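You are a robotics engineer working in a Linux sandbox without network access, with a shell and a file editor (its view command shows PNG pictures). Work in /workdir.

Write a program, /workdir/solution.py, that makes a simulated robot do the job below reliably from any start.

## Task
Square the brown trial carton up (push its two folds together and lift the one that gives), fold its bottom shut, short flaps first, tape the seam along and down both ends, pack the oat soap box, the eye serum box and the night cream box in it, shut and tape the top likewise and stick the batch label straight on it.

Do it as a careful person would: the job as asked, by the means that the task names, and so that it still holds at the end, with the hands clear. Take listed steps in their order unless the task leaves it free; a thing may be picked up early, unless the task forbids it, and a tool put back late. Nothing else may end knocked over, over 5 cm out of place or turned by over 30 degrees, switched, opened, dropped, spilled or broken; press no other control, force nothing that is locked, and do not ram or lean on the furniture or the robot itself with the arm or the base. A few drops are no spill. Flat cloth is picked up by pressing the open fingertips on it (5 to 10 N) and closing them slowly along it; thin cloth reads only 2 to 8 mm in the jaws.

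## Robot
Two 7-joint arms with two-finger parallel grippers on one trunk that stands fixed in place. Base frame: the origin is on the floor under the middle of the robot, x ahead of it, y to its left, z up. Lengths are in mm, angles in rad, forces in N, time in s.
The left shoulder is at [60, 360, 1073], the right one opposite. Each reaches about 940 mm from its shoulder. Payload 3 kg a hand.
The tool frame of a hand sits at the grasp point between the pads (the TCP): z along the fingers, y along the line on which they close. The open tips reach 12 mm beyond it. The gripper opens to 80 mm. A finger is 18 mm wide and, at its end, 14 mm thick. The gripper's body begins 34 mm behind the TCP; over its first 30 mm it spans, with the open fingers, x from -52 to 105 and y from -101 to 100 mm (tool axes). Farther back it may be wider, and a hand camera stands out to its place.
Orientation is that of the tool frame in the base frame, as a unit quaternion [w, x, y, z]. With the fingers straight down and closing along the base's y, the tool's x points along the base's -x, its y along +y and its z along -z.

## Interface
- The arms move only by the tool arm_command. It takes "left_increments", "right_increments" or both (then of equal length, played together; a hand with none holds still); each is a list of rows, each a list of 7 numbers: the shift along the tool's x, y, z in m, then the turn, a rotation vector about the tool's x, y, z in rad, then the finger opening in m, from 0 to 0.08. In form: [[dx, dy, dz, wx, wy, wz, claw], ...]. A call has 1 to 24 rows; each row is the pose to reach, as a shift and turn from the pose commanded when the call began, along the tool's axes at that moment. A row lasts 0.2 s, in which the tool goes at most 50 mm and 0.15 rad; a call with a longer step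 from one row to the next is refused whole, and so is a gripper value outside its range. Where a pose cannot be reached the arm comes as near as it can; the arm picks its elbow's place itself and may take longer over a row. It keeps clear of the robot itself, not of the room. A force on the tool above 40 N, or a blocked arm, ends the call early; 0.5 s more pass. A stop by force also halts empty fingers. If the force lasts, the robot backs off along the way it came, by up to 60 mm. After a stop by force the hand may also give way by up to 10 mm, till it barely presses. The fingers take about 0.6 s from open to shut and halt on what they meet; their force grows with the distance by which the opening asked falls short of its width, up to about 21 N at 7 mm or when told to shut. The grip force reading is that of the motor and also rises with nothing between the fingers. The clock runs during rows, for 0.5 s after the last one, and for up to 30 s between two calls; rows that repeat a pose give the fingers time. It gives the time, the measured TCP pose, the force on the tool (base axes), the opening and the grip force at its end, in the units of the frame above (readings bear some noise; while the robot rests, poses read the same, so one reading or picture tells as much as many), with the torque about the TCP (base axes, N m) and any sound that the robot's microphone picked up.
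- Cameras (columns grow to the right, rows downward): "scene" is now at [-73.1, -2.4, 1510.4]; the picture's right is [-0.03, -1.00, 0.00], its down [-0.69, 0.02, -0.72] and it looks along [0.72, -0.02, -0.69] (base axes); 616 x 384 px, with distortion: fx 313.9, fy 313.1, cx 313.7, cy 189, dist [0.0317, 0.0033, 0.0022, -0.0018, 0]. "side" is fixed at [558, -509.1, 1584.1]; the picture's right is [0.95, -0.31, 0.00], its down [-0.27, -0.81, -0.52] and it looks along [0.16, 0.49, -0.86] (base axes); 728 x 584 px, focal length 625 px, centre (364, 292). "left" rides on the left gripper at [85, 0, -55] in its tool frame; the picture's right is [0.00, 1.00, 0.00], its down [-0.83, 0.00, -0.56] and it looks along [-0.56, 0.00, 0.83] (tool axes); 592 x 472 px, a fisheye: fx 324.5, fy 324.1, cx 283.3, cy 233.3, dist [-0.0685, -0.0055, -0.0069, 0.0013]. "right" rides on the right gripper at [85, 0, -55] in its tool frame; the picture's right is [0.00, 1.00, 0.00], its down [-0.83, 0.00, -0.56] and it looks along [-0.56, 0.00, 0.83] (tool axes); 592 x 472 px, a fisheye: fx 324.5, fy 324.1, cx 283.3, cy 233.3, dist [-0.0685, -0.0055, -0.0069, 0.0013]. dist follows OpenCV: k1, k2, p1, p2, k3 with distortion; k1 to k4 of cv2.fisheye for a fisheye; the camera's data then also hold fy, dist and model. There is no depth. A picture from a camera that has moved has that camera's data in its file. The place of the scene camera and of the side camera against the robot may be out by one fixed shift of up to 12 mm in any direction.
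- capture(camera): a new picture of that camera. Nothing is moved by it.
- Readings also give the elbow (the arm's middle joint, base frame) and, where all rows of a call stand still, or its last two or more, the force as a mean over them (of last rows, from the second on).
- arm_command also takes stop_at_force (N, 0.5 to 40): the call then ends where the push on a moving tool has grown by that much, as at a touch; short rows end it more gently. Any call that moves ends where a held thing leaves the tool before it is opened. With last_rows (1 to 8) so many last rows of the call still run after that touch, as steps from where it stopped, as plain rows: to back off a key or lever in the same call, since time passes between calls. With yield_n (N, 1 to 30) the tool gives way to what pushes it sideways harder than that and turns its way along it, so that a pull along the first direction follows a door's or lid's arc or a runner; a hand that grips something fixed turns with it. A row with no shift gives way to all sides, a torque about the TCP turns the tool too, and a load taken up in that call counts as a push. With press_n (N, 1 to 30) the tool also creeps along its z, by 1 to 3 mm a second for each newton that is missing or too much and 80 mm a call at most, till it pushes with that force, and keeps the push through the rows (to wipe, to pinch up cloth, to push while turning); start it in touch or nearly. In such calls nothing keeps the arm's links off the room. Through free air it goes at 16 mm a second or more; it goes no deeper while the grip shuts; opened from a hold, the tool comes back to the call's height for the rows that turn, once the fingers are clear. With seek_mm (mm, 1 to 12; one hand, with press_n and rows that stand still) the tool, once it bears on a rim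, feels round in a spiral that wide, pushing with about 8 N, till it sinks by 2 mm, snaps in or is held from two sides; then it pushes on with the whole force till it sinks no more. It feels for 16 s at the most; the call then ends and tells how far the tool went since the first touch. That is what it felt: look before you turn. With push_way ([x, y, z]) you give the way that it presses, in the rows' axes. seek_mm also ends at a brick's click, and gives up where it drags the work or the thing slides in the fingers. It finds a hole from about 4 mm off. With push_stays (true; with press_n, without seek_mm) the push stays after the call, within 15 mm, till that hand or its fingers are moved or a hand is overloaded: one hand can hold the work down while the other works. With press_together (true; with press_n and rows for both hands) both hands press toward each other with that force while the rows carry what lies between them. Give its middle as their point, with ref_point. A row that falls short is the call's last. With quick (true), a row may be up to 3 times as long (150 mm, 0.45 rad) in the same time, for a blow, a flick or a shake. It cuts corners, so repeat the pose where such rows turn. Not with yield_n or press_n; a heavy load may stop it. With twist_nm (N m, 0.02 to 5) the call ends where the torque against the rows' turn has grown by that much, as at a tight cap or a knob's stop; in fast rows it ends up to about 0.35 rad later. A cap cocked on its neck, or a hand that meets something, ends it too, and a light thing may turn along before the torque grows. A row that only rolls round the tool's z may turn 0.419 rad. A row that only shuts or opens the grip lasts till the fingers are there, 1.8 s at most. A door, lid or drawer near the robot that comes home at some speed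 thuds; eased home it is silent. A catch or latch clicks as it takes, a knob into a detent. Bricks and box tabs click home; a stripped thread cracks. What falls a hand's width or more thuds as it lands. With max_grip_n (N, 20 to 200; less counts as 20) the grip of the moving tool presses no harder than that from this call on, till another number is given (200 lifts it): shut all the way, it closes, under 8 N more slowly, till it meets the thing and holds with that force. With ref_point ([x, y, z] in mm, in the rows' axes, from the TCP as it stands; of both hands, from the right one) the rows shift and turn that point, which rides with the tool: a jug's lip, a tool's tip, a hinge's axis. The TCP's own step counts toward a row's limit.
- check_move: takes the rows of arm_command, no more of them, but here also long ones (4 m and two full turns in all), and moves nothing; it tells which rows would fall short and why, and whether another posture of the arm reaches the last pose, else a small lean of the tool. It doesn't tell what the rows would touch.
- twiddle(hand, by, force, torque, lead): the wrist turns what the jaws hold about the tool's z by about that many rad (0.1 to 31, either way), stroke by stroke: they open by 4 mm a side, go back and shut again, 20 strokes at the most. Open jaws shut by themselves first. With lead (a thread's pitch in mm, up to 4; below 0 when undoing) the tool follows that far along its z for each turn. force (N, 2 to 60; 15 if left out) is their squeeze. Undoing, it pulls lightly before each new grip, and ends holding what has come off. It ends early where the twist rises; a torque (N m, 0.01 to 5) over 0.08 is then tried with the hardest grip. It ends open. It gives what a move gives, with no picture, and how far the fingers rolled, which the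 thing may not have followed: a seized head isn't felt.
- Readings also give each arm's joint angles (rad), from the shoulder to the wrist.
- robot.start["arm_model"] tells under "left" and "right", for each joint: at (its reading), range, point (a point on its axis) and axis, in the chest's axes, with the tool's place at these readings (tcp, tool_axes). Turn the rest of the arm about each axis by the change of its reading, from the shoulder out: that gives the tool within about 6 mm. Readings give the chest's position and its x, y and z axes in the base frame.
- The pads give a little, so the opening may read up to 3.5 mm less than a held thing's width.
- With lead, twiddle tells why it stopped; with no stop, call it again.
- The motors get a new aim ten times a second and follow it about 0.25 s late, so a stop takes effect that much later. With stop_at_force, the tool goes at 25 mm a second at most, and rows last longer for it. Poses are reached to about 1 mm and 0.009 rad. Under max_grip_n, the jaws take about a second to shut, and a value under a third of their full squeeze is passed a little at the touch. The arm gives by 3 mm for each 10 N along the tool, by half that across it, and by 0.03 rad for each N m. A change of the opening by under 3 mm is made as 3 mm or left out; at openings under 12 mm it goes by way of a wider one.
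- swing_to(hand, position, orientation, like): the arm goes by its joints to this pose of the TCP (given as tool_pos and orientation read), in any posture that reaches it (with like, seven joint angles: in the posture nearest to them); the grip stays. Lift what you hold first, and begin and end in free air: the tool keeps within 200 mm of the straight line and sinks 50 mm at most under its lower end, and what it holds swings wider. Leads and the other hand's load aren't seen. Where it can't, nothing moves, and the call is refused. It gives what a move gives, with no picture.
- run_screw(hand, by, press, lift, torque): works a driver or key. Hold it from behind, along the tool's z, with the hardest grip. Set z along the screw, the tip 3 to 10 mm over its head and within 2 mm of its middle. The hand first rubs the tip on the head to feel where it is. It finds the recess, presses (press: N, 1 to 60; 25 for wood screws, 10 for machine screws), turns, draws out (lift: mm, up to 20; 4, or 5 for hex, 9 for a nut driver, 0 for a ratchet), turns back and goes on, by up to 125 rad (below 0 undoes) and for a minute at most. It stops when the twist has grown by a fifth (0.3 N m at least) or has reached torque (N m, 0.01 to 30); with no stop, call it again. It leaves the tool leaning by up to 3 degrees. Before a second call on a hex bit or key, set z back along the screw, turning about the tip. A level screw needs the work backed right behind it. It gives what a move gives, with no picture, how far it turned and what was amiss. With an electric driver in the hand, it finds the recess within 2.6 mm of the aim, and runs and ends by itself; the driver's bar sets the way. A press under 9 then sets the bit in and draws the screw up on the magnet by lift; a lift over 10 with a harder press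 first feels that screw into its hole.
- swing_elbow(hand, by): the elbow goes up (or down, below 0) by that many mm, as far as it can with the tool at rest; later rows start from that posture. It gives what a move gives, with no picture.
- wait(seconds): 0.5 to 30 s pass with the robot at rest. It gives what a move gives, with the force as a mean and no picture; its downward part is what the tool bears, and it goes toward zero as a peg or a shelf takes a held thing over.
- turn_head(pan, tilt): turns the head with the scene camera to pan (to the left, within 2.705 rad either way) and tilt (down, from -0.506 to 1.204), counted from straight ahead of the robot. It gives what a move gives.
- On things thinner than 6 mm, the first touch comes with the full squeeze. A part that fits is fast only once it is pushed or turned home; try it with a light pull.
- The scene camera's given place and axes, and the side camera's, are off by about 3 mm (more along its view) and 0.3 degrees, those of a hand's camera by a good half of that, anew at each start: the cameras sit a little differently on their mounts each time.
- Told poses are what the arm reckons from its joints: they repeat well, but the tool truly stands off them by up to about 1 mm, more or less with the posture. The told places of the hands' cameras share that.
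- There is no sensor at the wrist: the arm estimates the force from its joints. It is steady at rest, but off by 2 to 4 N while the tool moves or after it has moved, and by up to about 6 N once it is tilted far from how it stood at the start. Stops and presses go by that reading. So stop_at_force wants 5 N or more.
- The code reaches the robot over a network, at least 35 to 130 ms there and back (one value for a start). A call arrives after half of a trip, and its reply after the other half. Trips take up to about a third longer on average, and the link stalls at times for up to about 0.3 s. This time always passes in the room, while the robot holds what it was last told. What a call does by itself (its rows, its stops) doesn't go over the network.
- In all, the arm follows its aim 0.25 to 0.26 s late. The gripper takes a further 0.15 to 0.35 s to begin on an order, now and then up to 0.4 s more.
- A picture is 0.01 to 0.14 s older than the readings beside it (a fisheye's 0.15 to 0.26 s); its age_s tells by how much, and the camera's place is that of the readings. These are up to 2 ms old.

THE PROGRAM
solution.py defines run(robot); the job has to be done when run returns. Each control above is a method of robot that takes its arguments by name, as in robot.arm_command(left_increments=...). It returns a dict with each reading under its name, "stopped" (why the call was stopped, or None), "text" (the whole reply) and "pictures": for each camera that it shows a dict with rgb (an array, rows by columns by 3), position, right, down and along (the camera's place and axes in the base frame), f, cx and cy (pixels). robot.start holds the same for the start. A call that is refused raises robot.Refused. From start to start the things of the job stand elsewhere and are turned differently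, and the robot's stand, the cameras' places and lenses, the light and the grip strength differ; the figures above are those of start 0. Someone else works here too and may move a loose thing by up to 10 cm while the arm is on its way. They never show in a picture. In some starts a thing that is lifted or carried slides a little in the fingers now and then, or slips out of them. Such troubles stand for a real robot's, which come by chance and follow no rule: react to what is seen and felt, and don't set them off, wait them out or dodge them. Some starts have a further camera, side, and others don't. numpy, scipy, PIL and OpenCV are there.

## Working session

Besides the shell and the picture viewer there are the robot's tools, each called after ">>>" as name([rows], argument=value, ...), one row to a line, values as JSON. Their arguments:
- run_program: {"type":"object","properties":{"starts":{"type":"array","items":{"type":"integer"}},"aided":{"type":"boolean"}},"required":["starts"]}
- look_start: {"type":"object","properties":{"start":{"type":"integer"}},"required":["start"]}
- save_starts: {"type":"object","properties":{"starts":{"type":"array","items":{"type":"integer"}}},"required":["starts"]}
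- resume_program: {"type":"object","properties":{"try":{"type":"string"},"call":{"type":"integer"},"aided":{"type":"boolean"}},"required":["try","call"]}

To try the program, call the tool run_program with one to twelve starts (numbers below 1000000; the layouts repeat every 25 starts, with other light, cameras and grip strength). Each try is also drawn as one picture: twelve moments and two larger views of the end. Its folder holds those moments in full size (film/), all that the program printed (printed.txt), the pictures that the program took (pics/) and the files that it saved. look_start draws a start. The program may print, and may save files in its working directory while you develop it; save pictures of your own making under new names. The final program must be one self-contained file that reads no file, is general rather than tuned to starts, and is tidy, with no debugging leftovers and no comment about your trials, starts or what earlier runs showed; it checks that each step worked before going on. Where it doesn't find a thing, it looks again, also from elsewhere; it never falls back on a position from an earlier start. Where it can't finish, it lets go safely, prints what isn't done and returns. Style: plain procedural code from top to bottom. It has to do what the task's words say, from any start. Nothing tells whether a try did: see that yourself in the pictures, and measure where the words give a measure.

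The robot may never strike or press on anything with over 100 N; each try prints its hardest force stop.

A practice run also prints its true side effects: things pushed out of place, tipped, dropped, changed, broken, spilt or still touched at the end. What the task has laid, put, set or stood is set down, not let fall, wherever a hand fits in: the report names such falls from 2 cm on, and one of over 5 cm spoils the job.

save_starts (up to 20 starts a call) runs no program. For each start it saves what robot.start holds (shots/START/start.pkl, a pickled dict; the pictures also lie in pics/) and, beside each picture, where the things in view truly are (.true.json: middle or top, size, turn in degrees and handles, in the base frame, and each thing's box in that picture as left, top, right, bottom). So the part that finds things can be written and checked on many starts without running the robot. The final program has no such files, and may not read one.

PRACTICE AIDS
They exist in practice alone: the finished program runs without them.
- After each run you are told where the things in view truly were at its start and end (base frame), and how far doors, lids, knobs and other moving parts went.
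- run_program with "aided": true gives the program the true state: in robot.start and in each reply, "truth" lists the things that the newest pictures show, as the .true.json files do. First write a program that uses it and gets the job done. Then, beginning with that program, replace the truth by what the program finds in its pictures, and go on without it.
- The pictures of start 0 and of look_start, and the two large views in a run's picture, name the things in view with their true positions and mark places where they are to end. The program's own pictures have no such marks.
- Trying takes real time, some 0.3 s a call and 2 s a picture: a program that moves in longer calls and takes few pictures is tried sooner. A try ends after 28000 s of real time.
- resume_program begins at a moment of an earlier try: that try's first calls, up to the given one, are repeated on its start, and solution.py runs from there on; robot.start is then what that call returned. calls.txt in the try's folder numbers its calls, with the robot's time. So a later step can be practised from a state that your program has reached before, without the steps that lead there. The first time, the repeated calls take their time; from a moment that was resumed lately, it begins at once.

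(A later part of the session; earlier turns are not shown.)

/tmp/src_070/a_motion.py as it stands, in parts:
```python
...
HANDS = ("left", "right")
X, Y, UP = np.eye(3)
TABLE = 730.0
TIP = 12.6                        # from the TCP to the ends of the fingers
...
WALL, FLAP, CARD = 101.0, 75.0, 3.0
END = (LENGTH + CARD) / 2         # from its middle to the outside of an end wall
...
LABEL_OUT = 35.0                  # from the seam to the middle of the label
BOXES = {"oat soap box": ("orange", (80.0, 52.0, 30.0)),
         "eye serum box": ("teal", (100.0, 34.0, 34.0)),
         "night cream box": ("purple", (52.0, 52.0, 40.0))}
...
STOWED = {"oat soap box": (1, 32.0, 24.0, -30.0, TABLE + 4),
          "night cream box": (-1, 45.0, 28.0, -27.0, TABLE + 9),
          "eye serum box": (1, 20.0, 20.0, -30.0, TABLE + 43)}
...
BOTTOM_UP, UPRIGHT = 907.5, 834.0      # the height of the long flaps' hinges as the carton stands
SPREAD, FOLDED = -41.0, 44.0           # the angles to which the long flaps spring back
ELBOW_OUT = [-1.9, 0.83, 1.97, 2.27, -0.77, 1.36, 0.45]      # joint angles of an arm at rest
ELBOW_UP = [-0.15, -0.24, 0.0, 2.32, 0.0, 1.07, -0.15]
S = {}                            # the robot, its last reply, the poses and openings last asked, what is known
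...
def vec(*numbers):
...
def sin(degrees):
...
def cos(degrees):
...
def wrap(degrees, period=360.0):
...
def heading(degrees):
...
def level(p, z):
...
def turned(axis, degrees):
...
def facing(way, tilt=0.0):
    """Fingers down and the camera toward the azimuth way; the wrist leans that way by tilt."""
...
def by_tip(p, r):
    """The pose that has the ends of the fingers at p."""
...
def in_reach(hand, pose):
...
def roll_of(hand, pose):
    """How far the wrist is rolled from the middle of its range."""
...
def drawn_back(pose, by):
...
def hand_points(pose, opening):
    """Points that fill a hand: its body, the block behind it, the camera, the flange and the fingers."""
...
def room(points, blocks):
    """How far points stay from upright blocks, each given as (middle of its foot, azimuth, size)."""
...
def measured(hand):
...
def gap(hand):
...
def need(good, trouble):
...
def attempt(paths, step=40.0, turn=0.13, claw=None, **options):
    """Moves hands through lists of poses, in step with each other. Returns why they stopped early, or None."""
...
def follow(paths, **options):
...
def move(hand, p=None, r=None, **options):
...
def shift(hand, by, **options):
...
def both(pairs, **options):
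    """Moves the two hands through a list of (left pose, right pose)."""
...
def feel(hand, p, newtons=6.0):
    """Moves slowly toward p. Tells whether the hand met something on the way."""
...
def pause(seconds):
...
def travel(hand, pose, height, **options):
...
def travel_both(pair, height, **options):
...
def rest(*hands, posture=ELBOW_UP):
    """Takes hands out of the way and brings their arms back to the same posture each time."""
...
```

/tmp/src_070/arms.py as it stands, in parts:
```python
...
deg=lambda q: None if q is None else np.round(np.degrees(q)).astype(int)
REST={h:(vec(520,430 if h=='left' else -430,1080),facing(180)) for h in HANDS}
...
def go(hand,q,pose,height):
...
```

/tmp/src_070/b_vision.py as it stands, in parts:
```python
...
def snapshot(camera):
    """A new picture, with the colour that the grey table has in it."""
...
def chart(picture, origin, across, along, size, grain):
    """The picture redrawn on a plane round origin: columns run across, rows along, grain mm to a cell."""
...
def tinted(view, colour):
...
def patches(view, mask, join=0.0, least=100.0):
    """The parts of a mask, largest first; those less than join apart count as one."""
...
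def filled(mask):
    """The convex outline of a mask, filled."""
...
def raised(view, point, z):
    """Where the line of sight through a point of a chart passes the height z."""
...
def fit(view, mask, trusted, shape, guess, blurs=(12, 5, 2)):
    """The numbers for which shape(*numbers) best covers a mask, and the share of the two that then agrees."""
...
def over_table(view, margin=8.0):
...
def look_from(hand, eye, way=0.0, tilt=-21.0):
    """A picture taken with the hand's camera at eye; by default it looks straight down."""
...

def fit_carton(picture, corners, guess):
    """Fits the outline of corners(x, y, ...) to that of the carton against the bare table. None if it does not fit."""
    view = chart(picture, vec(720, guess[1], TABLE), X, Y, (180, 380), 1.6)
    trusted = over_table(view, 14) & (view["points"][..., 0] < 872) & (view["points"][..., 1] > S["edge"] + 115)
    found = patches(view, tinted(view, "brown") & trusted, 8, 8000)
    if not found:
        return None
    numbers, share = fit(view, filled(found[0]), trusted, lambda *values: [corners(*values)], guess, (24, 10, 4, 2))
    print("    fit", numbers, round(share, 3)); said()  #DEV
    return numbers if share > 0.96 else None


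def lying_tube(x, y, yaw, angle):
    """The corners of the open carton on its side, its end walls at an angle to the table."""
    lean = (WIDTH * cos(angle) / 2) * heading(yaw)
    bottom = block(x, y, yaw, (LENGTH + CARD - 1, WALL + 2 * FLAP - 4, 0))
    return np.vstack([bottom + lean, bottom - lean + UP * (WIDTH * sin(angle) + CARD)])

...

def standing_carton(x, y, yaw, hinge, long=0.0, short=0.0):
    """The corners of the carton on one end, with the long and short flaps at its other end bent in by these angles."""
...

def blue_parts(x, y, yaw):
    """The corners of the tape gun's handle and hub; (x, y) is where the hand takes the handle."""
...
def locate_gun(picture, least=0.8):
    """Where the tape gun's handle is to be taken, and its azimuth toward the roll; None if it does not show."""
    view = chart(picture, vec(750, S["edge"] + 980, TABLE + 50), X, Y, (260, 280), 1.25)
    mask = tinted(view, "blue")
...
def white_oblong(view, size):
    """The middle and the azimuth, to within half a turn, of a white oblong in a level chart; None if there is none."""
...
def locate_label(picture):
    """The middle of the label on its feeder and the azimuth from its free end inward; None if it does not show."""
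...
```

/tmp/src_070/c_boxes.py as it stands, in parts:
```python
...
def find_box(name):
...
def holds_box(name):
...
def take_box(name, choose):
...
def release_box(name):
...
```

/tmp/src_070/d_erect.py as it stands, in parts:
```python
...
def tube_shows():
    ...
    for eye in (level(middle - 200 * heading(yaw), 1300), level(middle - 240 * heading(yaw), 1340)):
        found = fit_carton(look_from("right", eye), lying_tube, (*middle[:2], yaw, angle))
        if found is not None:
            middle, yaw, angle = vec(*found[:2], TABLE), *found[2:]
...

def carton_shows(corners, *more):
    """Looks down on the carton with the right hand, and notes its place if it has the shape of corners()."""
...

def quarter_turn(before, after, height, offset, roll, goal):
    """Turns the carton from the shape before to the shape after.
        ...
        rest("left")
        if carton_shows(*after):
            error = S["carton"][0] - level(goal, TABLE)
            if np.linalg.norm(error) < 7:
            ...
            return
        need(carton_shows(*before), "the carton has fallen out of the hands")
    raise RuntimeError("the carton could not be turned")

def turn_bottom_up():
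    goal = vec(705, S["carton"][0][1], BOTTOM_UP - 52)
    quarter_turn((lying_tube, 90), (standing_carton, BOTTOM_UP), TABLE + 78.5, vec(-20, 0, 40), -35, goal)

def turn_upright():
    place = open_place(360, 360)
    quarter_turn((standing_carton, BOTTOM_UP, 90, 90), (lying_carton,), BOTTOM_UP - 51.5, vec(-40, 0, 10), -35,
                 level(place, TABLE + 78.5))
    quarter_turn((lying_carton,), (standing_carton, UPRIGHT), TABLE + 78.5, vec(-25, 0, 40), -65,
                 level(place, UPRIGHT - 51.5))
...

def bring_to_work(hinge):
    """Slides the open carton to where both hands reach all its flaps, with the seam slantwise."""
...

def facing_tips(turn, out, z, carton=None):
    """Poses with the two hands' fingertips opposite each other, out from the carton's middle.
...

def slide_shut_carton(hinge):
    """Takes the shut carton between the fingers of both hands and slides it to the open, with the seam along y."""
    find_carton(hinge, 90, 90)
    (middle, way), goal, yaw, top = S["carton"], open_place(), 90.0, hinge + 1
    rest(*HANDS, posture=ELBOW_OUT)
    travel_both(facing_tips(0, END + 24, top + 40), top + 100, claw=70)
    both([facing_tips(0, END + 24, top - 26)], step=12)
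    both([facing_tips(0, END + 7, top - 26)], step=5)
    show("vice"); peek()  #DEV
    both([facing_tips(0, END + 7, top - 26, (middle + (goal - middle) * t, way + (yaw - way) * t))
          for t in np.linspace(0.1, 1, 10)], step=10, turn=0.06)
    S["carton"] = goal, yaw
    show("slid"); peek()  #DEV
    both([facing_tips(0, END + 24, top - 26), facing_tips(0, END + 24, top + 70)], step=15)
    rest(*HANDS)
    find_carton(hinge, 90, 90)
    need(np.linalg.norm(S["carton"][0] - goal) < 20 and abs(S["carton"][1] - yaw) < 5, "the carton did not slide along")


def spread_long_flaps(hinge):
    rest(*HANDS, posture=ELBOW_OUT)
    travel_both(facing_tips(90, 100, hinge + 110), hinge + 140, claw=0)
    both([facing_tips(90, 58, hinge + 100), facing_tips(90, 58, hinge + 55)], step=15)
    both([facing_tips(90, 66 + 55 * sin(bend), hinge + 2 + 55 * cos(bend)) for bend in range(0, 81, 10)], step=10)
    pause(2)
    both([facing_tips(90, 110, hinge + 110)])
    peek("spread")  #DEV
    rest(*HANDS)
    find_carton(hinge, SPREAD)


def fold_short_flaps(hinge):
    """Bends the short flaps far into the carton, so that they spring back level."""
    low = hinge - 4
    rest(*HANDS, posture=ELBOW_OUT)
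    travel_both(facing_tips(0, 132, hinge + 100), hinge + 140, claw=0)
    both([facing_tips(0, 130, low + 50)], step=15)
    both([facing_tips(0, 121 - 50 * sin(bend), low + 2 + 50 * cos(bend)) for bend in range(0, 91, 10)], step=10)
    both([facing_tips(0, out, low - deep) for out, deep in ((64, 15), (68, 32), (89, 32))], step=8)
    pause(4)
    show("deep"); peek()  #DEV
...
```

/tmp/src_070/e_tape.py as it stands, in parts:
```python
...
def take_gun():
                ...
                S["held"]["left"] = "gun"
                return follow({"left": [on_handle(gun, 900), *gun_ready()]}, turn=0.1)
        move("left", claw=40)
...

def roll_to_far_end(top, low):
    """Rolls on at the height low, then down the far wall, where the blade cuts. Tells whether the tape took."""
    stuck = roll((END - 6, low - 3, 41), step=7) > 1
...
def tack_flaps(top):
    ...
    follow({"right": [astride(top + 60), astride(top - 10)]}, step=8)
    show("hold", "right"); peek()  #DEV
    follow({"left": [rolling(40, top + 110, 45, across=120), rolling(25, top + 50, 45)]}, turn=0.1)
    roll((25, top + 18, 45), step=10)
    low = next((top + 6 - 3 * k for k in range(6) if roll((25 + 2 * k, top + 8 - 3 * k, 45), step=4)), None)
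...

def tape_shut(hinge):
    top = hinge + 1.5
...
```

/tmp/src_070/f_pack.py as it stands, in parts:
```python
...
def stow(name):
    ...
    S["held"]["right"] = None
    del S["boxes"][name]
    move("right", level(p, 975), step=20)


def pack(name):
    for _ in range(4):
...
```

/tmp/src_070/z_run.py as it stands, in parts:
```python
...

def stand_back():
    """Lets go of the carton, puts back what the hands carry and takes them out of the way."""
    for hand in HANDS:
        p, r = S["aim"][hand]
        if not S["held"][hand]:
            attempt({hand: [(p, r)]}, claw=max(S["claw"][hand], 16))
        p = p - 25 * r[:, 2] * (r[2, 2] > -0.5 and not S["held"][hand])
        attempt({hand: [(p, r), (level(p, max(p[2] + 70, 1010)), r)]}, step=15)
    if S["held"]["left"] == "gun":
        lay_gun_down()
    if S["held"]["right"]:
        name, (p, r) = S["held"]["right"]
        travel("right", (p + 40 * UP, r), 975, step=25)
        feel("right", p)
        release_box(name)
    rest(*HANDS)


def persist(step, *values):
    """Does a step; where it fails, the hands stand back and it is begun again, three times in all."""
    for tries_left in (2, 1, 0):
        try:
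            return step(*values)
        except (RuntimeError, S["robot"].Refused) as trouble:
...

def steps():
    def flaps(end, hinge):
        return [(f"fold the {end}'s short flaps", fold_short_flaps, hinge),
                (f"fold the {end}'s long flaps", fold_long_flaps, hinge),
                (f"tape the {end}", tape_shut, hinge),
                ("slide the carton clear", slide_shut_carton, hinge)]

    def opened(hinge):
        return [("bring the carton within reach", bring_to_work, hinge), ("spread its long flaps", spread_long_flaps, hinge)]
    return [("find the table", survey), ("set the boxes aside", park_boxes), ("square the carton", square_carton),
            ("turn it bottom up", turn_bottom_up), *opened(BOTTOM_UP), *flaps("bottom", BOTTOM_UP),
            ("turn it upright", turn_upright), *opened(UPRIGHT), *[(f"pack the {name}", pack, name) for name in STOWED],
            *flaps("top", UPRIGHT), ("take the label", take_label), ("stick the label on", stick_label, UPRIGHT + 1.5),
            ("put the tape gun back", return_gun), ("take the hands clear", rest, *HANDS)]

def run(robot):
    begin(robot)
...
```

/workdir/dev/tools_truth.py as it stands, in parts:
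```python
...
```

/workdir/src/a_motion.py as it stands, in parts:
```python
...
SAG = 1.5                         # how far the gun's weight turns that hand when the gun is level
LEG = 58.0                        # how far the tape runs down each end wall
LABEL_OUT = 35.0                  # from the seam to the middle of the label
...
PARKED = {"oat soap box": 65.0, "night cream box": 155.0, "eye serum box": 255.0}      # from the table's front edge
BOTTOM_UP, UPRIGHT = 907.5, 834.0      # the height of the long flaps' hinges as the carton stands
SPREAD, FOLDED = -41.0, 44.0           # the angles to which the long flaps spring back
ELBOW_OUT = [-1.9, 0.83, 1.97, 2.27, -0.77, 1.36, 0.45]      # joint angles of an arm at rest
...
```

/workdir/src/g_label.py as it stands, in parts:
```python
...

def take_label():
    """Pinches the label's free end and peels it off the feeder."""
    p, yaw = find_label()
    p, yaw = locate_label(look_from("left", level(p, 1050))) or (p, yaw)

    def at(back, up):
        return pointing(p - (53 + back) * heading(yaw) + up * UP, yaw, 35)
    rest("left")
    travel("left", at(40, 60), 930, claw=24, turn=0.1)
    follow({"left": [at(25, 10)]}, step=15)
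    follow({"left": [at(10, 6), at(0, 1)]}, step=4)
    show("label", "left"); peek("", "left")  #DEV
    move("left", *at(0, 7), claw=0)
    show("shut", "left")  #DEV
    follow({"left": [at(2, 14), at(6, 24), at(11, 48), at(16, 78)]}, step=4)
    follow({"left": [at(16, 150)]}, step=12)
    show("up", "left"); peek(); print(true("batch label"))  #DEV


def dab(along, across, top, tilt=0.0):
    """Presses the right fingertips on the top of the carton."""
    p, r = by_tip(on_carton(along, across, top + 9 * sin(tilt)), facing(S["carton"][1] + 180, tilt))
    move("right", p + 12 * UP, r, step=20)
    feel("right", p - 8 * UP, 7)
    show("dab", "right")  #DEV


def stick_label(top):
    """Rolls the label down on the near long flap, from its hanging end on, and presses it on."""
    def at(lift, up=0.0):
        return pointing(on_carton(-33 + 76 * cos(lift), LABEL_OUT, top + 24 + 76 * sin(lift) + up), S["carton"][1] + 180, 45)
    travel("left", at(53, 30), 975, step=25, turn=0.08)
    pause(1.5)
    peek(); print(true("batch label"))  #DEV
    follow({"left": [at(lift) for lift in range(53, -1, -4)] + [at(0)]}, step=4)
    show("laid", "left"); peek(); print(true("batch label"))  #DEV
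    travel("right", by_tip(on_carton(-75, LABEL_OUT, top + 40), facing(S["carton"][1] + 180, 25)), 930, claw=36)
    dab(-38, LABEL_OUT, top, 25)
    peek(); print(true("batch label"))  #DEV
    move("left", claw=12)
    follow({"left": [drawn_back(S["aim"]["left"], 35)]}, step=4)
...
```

View /tmp/a.png

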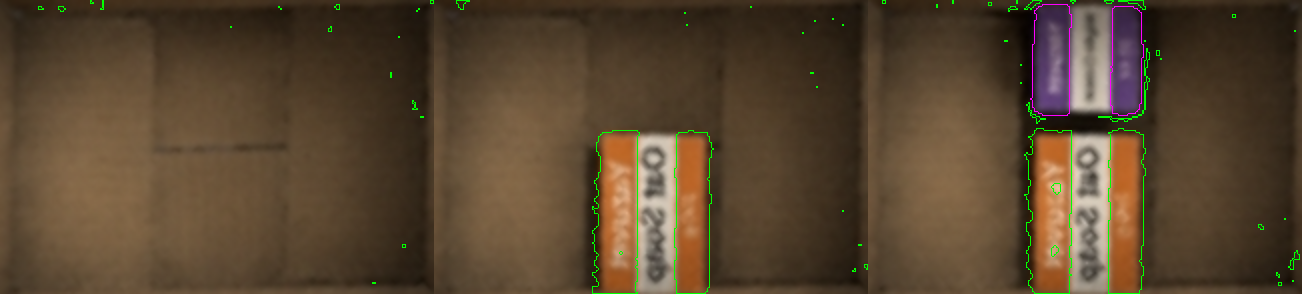

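```bash
cd /workdir/src; python3 - <<'E'
def sub(f,*pairs):
    s=open(f).read()
    for a,b in pairs:
        assert s.count(a)==1,(f,a,s.count(a))
        s=s.replace(a,b)
    open(f,'w').write(s)
def between(f,a,b,new):
    s=open(f).read(); i=s.index(a); j=s.index(b,i) if b else len(s)
    open(f,'w').write(s[:i]+new+s[j:])

sub('a_motion.py',('SPREAD, FOLDED = -41.0, 44.0           # the angles to which the long flaps spring back',
 'OPEN, SPREAD, FOLDED, SHUT = (0, 0), (-41, 0), (44, 90), (90, 90)      # how far the long and short flaps are bent in'),
 ('LEG = 58.0 ','LEG = 46.0 '))

between('b_vision.py','def fit_carton(','def lying_tube(','''def fit_carton(picture, corners, guess):
    """Fits the outline of corners(x, y, ...) to that of the carton against the bare table, as fit() does."""
    view = chart(picture, vec(720, guess[1], TABLE), X, Y, (180, 380), 1.6)
    trusted = over_table(view, 14) & (view["points"][..., 0] < 872) & (view["points"][..., 1] > S["edge"] + 115)
    found = patches(view, tinted(view, "brown") & trusted, 8, 8000)
    if not found:
        return guess, 0.0
    mask = filled(found[0])
    middle = raised(view, view["points"][mask].mean(0), corners(*guess)[:, 2].max() - 20)
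    start = guess[:2] if np.linalg.norm(middle[:2] - guess[:2]) < 45 else middle[:2]
    numbers, share = fit(view, mask, trusted, lambda *values: [corners(*values)], (*start, *guess[2:]), (24, 10, 4, 2))
    print("    fit", numbers, round(share, 3))  #DEV
    return numbers, share


''')
sub('b_vision.py',('def standing_carton(x, y, yaw, hinge, long=0.0, short=0.0):','def standing_carton(x, y, yaw, hinge, long, short):'),
 ('view = chart(picture, vec(750, S["edge"] + 980, TABLE + 50), X, Y, (260, 280), 1.25)','view = chart(picture, vec(750, S["edge"] + 900, TABLE + 50), X, Y, (260, 380), 1.25)'),
 ('def blue_parts(','''def tape_shows(picture, middle, across, along, reach):
    """Whether a band on both sides of a line is redder than the card beside it, up to reach from the middle."""
    view = chart(picture, middle, across, along, (56, reach), 2.0)
    beside = np.median(np.hstack([view["red"][:, :9], view["red"][:, -9:]]), axis=1)
    bands = np.minimum(view["red"][:, 21:24].mean(1), view["red"][:, 33:36].mean(1))
    print(f"    tape seen {view['seen'].mean():.2f} min {(bands - beside).min():.2f} med {np.median(bands - beside):.2f}")  #DEV
    return np.mean(bands - beside > 0.05) > 0.92


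def blue_parts('''))

sub('d_erect.py',('''        found = fit_carton(look_from("right", eye), lying_tube, (*middle[:2], yaw, angle))
        if found is not None:''','''        found, share = fit_carton(look_from("right", eye), lying_tube, (*middle[:2], yaw, angle))
        said()  #DEV
        if share > 0.95:'''))
between('d_erect.py','def carton_shows(','def quarter_turn(','''def carton_shows(*shapes):
    """Looks down on the carton with the right hand and notes its place. Returns the shape that it has, or None.

    A shape is a function that gives the carton's corners, with the values that it takes after x, y and yaw.
    """
    middle, yaw = S["carton"]
    for eye in (level(middle, 1300), level(middle - 60 * Y, 1330)):
        picture = look_from("right", eye)
        fits = [fit_carton(picture, lambda x, y, yaw: corners(x, y, yaw, *more), (*middle[:2], yaw))
                for corners, *more in shapes]
        said()  #DEV
        (found, share), shape = max(zip(fits, shapes), key=lambda result: result[0][1])
        if share > 0.94:
            S["carton"] = vec(*found[:2], TABLE), found[2]
            return shape
    return None


def find_carton(hinge, *bends):
    """Finds the standing carton. Returns which of these bends its upper flaps have."""
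    shape = carton_shows(*[(standing_carton, hinge, *bend) for bend in bends])
    need(shape, "the carton does not stand as it should")
    return shape[2:]


''')
sub('d_erect.py',('''        if carton_shows(*after):
            error''','''        shape = carton_shows(before, after)
        need(shape, "the carton has fallen out of the hands")
        if shape == after:
            error'''),('''        need(carton_shows(*before), "the carton has fallen out of the hands")
''',''),
 ('(standing_carton, BOTTOM_UP), TABLE','(standing_carton, BOTTOM_UP, *OPEN), TABLE'),
 ('(standing_carton, BOTTOM_UP, 90, 90)','(standing_carton, BOTTOM_UP, *SHUT)'),
 ('(standing_carton, UPRIGHT), TABLE','(standing_carton, UPRIGHT, *OPEN), TABLE'))
between('d_erect.py','def bring_to_work(','def facing_tips(','')
between('d_erect.py','def slide_shut_carton(',None,'''def slide_shut_carton(hinge):
    """Takes the shut carton between the fingers of both hands and slides it to the open, with the seam along y."""
    goal, yaw, top = open_place(), 90.0, hinge + 1
    for _ in range(4):
        find_carton(hinge, SHUT)
        middle, way = S["carton"]
        if np.linalg.norm(middle - goal) < 20 and abs(way - yaw) < 5:
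            return
        rest(*HANDS, posture=ELBOW_OUT)
        travel_both(facing_tips(0, END + 24, top + 40), top + 100, claw=70)
        both([facing_tips(0, END + 24, top - 26)], step=12)
        both([facing_tips(0, END + 7, top - 26)], step=5)
        show("vice")  #DEV
        both([facing_tips(0, END + 7, top - 26, (middle + (goal - middle) * t, way + (yaw - way) * t))
              for t in np.linspace(0.1, 1, 10)], step=10, turn=0.06)
        S["carton"] = goal, yaw
        both([facing_tips(0, END + 24, top - 26), facing_tips(0, END + 24, top + 70)], step=15)
        rest(*HANDS)
    raise RuntimeError("the carton did not slide along")


def spread_long_flaps(hinge):
    rest(*HANDS, posture=ELBOW_OUT)
    travel_both(facing_tips(90, 100, hinge + 110), hinge + 140, claw=0)
    both([facing_tips(90, 58, hinge + 100), facing_tips(90, 58, hinge + 55)], step=15)
    both([facing_tips(90, 66 + 55 * sin(bend), hinge + 2 + 55 * cos(bend)) for bend in range(0, 81, 10)], step=10)
    pause(2)
    both([facing_tips(90, 110, hinge + 110)])
    rest(*HANDS)


def open_out(hinge):
    """Slides the open carton to where both hands reach all its flaps, and spreads the long ones out of the way."""
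    for _ in range(6):
        if find_carton(hinge, OPEN, SPREAD) == SPREAD:
            return
        middle, yaw = S["carton"]
        if np.linalg.norm(middle - work_place()) < 9 and abs(yaw - SLANT) < 3:
            spread_long_flaps(hinge)
        else:
            slide_by_flap(work_place(), SLANT, hinge + FLAP)
    raise RuntimeError("the carton could not be brought into place with its long flaps spread")


def fold_short_flaps(hinge):
    """Bends the short flaps far into the carton, so that they spring back level."""
    low = hinge - 4
    travel_both(facing_tips(0, 132, hinge + 100), hinge + 140, claw=0)
    both([facing_tips(0, 130, low + 50)], step=15)
    both([facing_tips(0, 121 - 50 * sin(bend), low + 2 + 50 * cos(bend)) for bend in range(0, 91, 10)], step=10)
    both([facing_tips(0, out, low - deep) for out, deep in ((64, 15), (68, 32), (89, 32))], step=8)
    pause(4)
    show("deep"); peek()  #DEV
    held_up = [measured(hand)[0][2] - S["aim"][hand][0][2] for hand in HANDS]
    both([facing_tips(0, 64, low - 25), facing_tips(0, 64, low + 40), facing_tips(0, 70, hinge + 100)], step=15)
    need(1 < min(held_up) and max(held_up) < 8, "a short flap did not go down under the fingers")


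def fold_long_flaps(hinge):
    both([facing_tips(45, 130, hinge + 100), facing_tips(90, 150, hinge + 90)])
    both([facing_tips(90, 152, hinge + 32)], step=15)
    both([facing_tips(90, 100, hinge + 45), facing_tips(90, 58, hinge + 42)], step=10)
    both([facing_tips(90, 48, hinge + 25), facing_tips(90, 46, hinge + 1)], step=8)
    pause(3)
    show("long"); peek()  #DEV
    both([facing_tips(90, 50, hinge + 70), facing_tips(90, 100, hinge + 130)])


def fold_flaps(hinge):
    for _ in range(3):
        if find_carton(hinge, SPREAD, FOLDED) == FOLDED:
            S["flaps"] = FOLDED
            return
        rest(*HANDS, posture=ELBOW_OUT)
        fold_short_flaps(hinge)
        fold_long_flaps(hinge)
        rest(*HANDS)
    raise RuntimeError("the flaps do not stay folded")
''')
sub('a_motion.py',('BOTTOM_UP, UPRIGHT =','SLANT = 38.0                           # the azimuth of the seam while the flaps are folded and taped\nBOTTOM_UP, UPRIGHT ='))

sub('e_tape.py',('''                return follow({"left": [on_handle(gun, 900), *gun_ready()]}, turn=0.1)''','''                follow({"left": [on_handle(gun, 900)]}, step=12)
                return follow({"left": gun_ready()}, step=30, turn=0.1)'''),
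 ('''    roll_to_far_end(top, low)
    follow({"right": [astride(top + 50)]}, step=15)''','''    need(roll_to_far_end(top, low), "the tape does not take")
    S["flaps"] = SHUT
    follow({"right": [astride(top + 50)]}, step=15)'''),
 ('''    show("hold", "right"); peek()  #DEV
''','''    show("hold", "right"); peek()  #DEV
    need(measured("right")[0][2] < top + TIP + 6, "the long flaps do not go down")
'''))
between('e_tape.py','def tape_shut(',None,'''def taped(hinge):
    """Looks at the seam and at both ends. Tells whether tape lies all along them."""
    find_carton(hinge, SHUT)
    yaw = S["carton"][1]
    good = tape_shows(snapshot("right"), on_carton(0, 0, hinge + 1.5), heading(yaw + 90), heading(yaw), END - 10)
    for hand, side in (("right", -1), ("left", 1)):
        picture = look_from(hand, on_carton(side * 225, side * 100, hinge + 100), yaw + 128 - 90 * side, 14)
        good &= tape_shows(picture, on_carton(side * END, 0, hinge - 24), heading(yaw + 90), UP, 16)
        rest(hand)
    return good


def tape_shut(hinge):
    top = hinge + 1.5
    take_gun()
    find_carton(hinge, S["flaps"])
    low = tack_flaps(top)
    need(tape_seam(top, low), "the tape does not take all the way")
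    lay_gun_down()
    rest(*HANDS)
    need(taped(hinge), "tape is missing on the seam or on an end")
''')

between('f_pack.py','def pack(',None,'''def shows_inside(name):
    middle, yaw = S["carton"]
    view = chart(snapshot("right"), level(middle, TABLE + 40), heading(yaw), heading(yaw + 90), (104, 70), 1.5)
    print("    inside", name, [int(part.sum() * 2.25) for part in patches(view, tinted(view, BOXES[name][0]), 0, 60)])  #DEV
    return bool(patches(view, tinted(view, BOXES[name][0]), 0, 450))


def pack(name):
    for _ in range(6):
        find_carton(UPRIGHT, SPREAD)
        if shows_inside(name):
            del S["boxes"][name]
            return
        if take_box(name, stowing):
            stow(name)
        else:
            find_box(name)
            if stowing(name) is None:
                park_box(name)
    raise RuntimeError(f"the {name} could not be packed")
''')
sub('f_pack.py',('    del S["boxes"][name]\n    move("right", level','    move("right", level'))

between('z_run.py','def stand_back(','def persist(','''def stand_back():
    """Lets go of the carton, puts back the gun or a box that a hand carries and takes the hands out of the way."""
    if S["held"]["left"] == "gun" and gap("left") < 15:
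        S["held"]["left"] = None
    if S["held"]["right"] and not holds_box(S["held"]["right"][0]):
        S["held"]["right"] = None
    for hand in HANDS:
        p, r = S["aim"][hand]
        if not S["held"][hand]:
            attempt({hand: [(p, r)]}, claw=max(S["claw"][hand], 16))
        p = p - 25 * r[:, 2] * (r[2, 2] > -0.5 and not S["held"][hand])
        attempt({hand: [(p, r), (level(p, max(p[2] + 70, 1010)), r)]}, step=15)
    if S["held"]["left"] == "gun":
        lay_gun_down()
    if S["held"]["right"]:
        name, (p, r) = S["held"]["right"]
        travel("right", (p + 40 * UP, r), 975, step=25)
        feel("right", p)
        release_box(name)
    rest(*HANDS)


''')
between('z_run.py','def steps(','def run(','''def steps():
    return [("find the table", survey), ("set the boxes aside", park_boxes), ("square the carton", square_carton),
            ("turn it bottom up", turn_bottom_up), ("open out its bottom", open_out, BOTTOM_UP),
            ("fold the bottom shut", fold_flaps, BOTTOM_UP), ("tape the bottom", tape_shut, BOTTOM_UP),
            ("slide the carton clear", slide_shut_carton, BOTTOM_UP), ("turn it upright", turn_upright),
            ("open out its top", open_out, UPRIGHT), *[(f"pack the {name}", pack, name) for name in STOWED],
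            ("fold the top shut", fold_flaps, UPRIGHT), ("tape the top", tape_shut, UPRIGHT),
            ("slide the carton clear", slide_shut_carton, UPRIGHT), ("lay the label on", lay_label, UPRIGHT + 1.5),
            ("press the label down", press_label, UPRIGHT + 1.5), ("put the tape gun back", return_gun),
            ("take the hands clear", rest, *HANDS)]


''')
between('g_label.py','def take_label(',None,'''def take_label():
    """Pinches the label's free end and peels it off the feeder."""
    p, yaw = find_label()
    p, yaw = locate_label(look_from("left", level(p, 1050))) or (p, yaw)

    def at(back, up):
        return pointing(p - (53 + back) * heading(yaw) + up * UP, yaw, 35)
    rest("left")
    travel("left", at(40, 60), 930, claw=24, turn=0.1)
    follow({"left": [at(25, 10)]}, step=15)
    follow({"left": [at(10, 6), at(0, 1)]}, step=4)
    move("left", *at(0, 11), claw=0)
    show("shut", "left")  #DEV
    follow({"left": [at(2, 16), at(6, 24), at(11, 48), at(16, 78)]}, step=4)
    follow({"left": [at(16, 150)]}, step=12)
    S["held"]["left"] = "label"


def label_in_hand():
    """By what angle the label hangs askew in the left hand and how far aside it is held; None if it does not show."""
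    p, yaw = S["aim"]["left"][0], S["carton"][1]
    down = -heading(yaw) * cos(55) - UP * sin(55)
    picture = look_from("right", p + 60 * down + 260 * np.cross(heading(yaw + 90), down), yaw + 180, 21)
    print(true("batch label"), p)  #DEV
    view = chart(picture, p + 66 * down, heading(yaw + 90), down, (70, 34), 1.0)
    rows = [(32 + k, (cells[0] + cells[-1]) / 2 - 70) for k, cells in enumerate(map(np.flatnonzero, tinted(view, "white")))
            if len(cells) and 68 < cells[-1] - cells[0] < 86]
    if len(rows) < 40:
        return None
    slope, aside = np.polyfit(*zip(*rows), 1)
    print("    label in hand", len(rows), np.degrees(np.arctan(slope)), aside)  #DEV
    return np.degrees(np.arctan(slope)), aside


def dab(along, across, top, tilt=0.0):
    """Presses the right fingertips on the top of the carton."""
    p, r = by_tip(on_carton(along, across, top + 9 * sin(tilt)), facing(S["carton"][1] + 180, tilt))
    move("right", p + 12 * UP, r, step=20)
    need(feel("right", p - 8 * UP, 7), "the top of the carton was not met")


def lay_label(top):
    """Rolls the label down on the near long flap, from its hanging end on, and holds it there while letting go."""
    def at(lift, up=0.0, askew=0.0, aside=0.0):
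        p, r = pointing(on_carton(-29 + 76 * cos(lift), LABEL_OUT - aside, top + 25 + 76 * sin(lift) + up), S["carton"][1] + 180, 45)
        return p, r @ turned(Y, askew)
    if not S["held"]["left"]:
        take_label()
    find_carton(top - 1.5, SHUT)
    rest("right")
    travel("left", at(53, 30), 975, step=25, turn=0.08)
    pause(1.5)
    hanging = label_in_hand()
    hanging = hanging or (0, 0)  #DEV
    if hanging is None:
        S["held"]["left"] = None
    need(hanging, "the label is not in the hand")
    follow({"left": [at(53, 30, *hanging), at(53, 0, *hanging)]}, step=6)
    follow({"left": [at(lift, 0, *hanging) for lift in range(52, -1, -4)]}, step=4)
    show("laid", "left")  #DEV
    travel("right", by_tip(on_carton(-75, LABEL_OUT, top + 40), facing(S["carton"][1] + 180, 25)), 930, claw=36)
    dab(-38, LABEL_OUT, top, 25)
    move("left", claw=12)
    S["held"]["left"] = None
    follow({"left": [drawn_back(S["aim"]["left"], 35)]}, step=4)
    follow({"left": [drawn_back(S["aim"]["left"], 100)]})
    shift("right", 60 * UP, step=20)
    rest("left")


def label_on_carton(top):
    """The label's place along and across the seam, and the angle between its length and the seam."""
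    find_carton(top - 1.5, SHUT)
    middle, yaw = S["carton"]
    found = white_oblong(chart(snapshot("right"), level(middle, top), X, Y, (95, 130), 1.0), (114, 76, 0))
    need(found, "the label does not lie flat on the carton")
    return *((found[0] - middle) @ turned(UP, yaw))[:2], wrap(found[1] - yaw, 180)


def press_label(top):
    """Presses the label down from end to end."""
    along, across, _ = label_on_carton(top)
    travel("right", by_tip(on_carton(along - 46, across, top + 30), facing(S["carton"][1] + 180)), 930, claw=30)
    for more in range(-46, 47, 23):
        dab(along + more, across, top)
        shift("right", 12 * UP)
    along, across, askew = label_on_carton(top)
    print("    label", along, across, askew)  #DEV
    need(abs(askew) < 5 and abs(across) < 44 and abs(along) < 50, "the label does not lie straight on the carton")
''')
E
cat > /tmp/v.py <<'E'
exec(open('/workdir/src/arms.py').read())
UPQ={h:inverse(h,*REST[h],ELBOW_UP) for h in HANDS}
for x in (655,697):
  for hinge in (834,907.5):
    S['carton']=vec(x,55,730),38.
    for hand,side in (("right",-1),("left",1)):
        r=facing(38+128-90*side,14); eye=on_carton(side*225,side*100,hinge+100); pose=eye-r@vec(85,0,-55),r
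        pts=hand_points(pose,80)
        pic=load('/workdir/runs/070_start7/pics/611_right'); pic.update(position=eye,right=r@vec(0,1,0),down=r@vec(-.83,0,-.56),along=r@vec(-.56,0,.83))
        v=chart(pic,on_carton(side*END,0,hinge-24),heading(128),UP,(56,16),2.)
        print(x,hinge,hand,pose[0],in_reach(hand,pose),round(roll_of(hand,pose)[0]),deg(go(hand,UPQ[hand],pose,940)),'room',round(room(pts,[(vec(x,55,730),38,(226,156,hinge-728))])),'maxx',pts[:,0].max().round(),'seen',v['seen'].mean().round(2))
E
python3 /tmp/v.py
./mk.py dev 'go_on(16)' 069 s20
```

```text
655 834 right [562.4 -69.4 901.2] True 1 [ 14  17  15 128  13  27 -59] room 51 maxx 663.0 seen 1.0
655 834 left [747.6 179.4 901.2] True -44 [  1  40  14  86   6  55 -96] room 51 maxx 856.0 seen 1.0
655 907.5 right [562.4 -69.4 974.7] True 1 [ 14   9  15 126  14  37 -58] room 51 maxx 663.0 seen 1.0
655 907.5 left [747.6 179.4 974.7] True -44 [  1  35  14  84   7  62 -95] room 51 maxx 856.0 seen 1.0
697 834 right [604.4 -69.4 901.2] True 3 [ 12  22  15 119  10  30 -59] room 51 maxx 705.0 seen 1.0
697 834 left [789.6 179.4 901.2] True -45 [  1  49  15  71   3  61 -95] room 51 maxx 898.0 seen 1.0
697 907.5 right [604.4 -69.4 974.7] True 3 [ 12  15  15 118  11  40 -58] room 51 maxx 705.0 seen 1.0
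697 907.5 left [789.6 179.4 974.7] True -45 [  1  45  15  68   4  69 -94] room 51 maxx 898.0 seen 1.0
resume 069_start7 call 547
```

>>> resume_program(try="069_start7", call=547, aided=true)

```text
start 7: the program ran to its end; ended at 1372 s after 83 calls; force stops 0; side effects: none; picture: runs/071_start7/film.png
truly, at the start (base frame, mm): brown trial carton middle [714.0, 208.0, 732.0], turned -89.0 degrees; oat soap box middle [626.0, -235.0, 745.0], turned -31.0 degrees; brown trial carton inside top [669.0, 207.0, 808.0], turned -89.0 degrees; eye serum box middle [840.0, -171.0, 747.0], turned -99.0 degrees; night cream box middle [629.0, -118.0, 750.0], turned -146.0 degrees; batch label middle [713.0, 453.0, 805.0], turned -94.0 degrees; brown trial carton left bottom flap middle [628.0, 241.0, 738.0], turned to 0.0 degrees (shut 90.0, open 0.0); brown trial carton front bottom flap middle [625.0, 206.0, 732.0], turned to 0.0 degrees (shut 90.0, open 0.0); brown trial carton left wall middle [713.0, 243.0, 738.0], turned to 2.0 degrees (shut 90.0, open 0.0); label feeder middle [739.0, 451.0, 767.0], turned -94.0 degrees; brown trial carton back bottom flap middle [628.0, 56.0, 741.0], turned to 0.0 degrees (shut 90.0, open 0.0); brown trial carton left top flap middle [798.0, 245.0, 738.0], turned to 0.0 degrees (shut 90.0, open 0.0); brown trial carton front top flap middle [803.0, 210.0, 732.0], turned to 0.0 degrees (shut 90.0, open 0.0); brown trial carton back wall middle [717.0, 59.0, 741.0], turned to 178.0 degrees (shut 90.0, open 0.0)
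truly, at the end (base frame, mm): brown trial carton middle [785.0, -1.0, 782.0], turned -92.0 degrees; oat soap box middle [605.0, -359.0, 745.0], turned 1.0 degrees; batch label middle [674.0, -1.0, 835.0], turned 178.0 degrees; label feeder middle [739.0, 451.0, 767.0], turned -94.0 degrees
truly, parts that move: brown trial carton left bottom flap turns from 90 (shut) to 0 (open) degrees: 0 at the start, 0 to 0 on the way, 0 at the end; brown trial carton front bottom flap turns from 90 (shut) to 0 (open) degrees: 0 at the start, 0 to 0 on the way, 0 at the end; brown trial carton left wall turns from 90 (shut) to 0 (open) degrees: 2 at the start, 2 to 88.1 on the way, 88.1 at the end; brown trial carton back bottom flap turns from 90 (shut) to 0 (open) degrees: 0 at the start, 0 to 0 on the way, 0 at the end; brown trial carton left top flap turns from 90 (shut) to 0 (open) degrees: 0 at the start, 0 to 90 on the way, 89.9 at the end; brown trial carton front top flap turns from 90 (shut) to 0 (open) degrees: 0 at the start, 0 to 90.3 on the way, 90.2 at the end; brown trial carton back wall turns from 90 (shut) to 0 (open) degrees: 178 at the start, 91.9 to 178 on the way, 91.9 at the end; brown trial carton back top flap turns from 90 (shut) to 0 (open) degrees: 90.2 at the start, 90.2 to 90.3 on the way, 90.2 at the end
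STEP 19 take the hands clear @626 t=1363
END @630 t=1371.9 real=197
```

```bash
cd /workdir; ./lg | cut -c1-220; ls runs/071*/pics/*.png | sed 's#.*/##' | tr '\n' ' '
```

```text
STEP 16 lay the label on @547 t=1219
    white [706.3 454.3 175.6] 0.96 ([713.0, 453.0, 805.0], -94.0, 0)
    white [704.4 456.  175.8] 0.97 ([713.0, 453.0, 805.0], -94.0, 0)
    [shut] @561 l [660.1 458.8 824.9] e[ 2.6 -0.6  8.9] F[ 0.3 -0.3 17.5] g0.7
    fit [706.8   0.8  89. ] 0.975
    T  @566 bt=90 bw=92 ft=90 lt=90 lw=88 rt=90 
([669.0, -18.0, 904.0], 179.0, 55) [672.1  18.1 951.2]
    label in hand 69 0.5798461488284432 4.020448179271706
    [laid] @578 l [676.7  48.6 863.8] e[0.1 0.3 3.3] F[-2.3  3.5 11.4] g0.4
STEP 17 press the label down @587 t=1306
    fit [707.9  -0.   88.8] 0.971
    T  @590 bt=90 bw=92 ft=90 lt=90 rt=90 
    white [674.    9.2  88.3] 0.86 ([674.0, -1.0, 835.0], 178.0, 0)
    fit [707.7   0.   88.8] 0.973
    T  @612 bt=90 bw=92 ft=90 lt=90 rt=90 
    white [673.8   9.9  88.6] 0.86 ([674.0, -1.0, 835.0], 178.0, 0)
    label 9.18213005139002 34.086910192727906 -0.18115261079091738
STEP 18 put the tape gun back @614 t=1343
    gun [714.  640.8  11.9] 0.94 ([760.0, 666.0, 759.0], 11.0, 0)
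    [nip] @620 l [714.  641.4 779. ] e[-0.   0.6  1. ] F[-2.3 -0.1  1.8] g21.8
    gun [715.2 602.8  11. ] 0.94 ([762.0, 627.0, 759.0], 10.0, 0)
STEP 19 take the hands clear @626 t=1363
END @630 t=1371.9 real=197
609_right.png 612_left.png 616_left.png 628_right.png 637_right.png 653_right.png 655_right.png 675_right.png 677_right.png 680_left.png 690_left.png 
```

```bash
cd /workdir/src; cat > /tmp/v.py <<'E'
exec(open('/workdir/src/off.py').read())
S.update(front=541.,edge=-418.)
d='/workdir/runs/071_start7/pics/'
p=load(d+'637_right'); yaw=89
down=-heading(yaw)*cos(55)-UP*sin(55)
v=chart(p,vec(672.1,18.1,951.2)+66*down,heading(yaw+90),down,(100,100),1.0)
print(p['grey'],v['light'][100,60:140:4].round(2))
q=load(d+'677_right'); w=chart(q,vec(707,0,835.5),X,Y,(95,130),1.0); print(q['grey'],np.percentile(w['light'][tinted(w,'white')],[5,50,95]))
tile([Image.open(d+'637_right.png').convert('RGB'),drawn(p,v,[tinted(v,'white')],2),drawn(q,w,[tinted(w,'white')],2)],3)
E
python3 /tmp/v.py
```

```text
[138. 134. 129.] [0.7 1.3 1.5 1.3 1.5 1.5 1.5 1.5 1.5 1.5 1.5 1.5 1.5 1.5 1.5 1.5 1.5 1.4 1.4 1.4]
[143. 139. 135.] [1.2 1.6 1.7]
```

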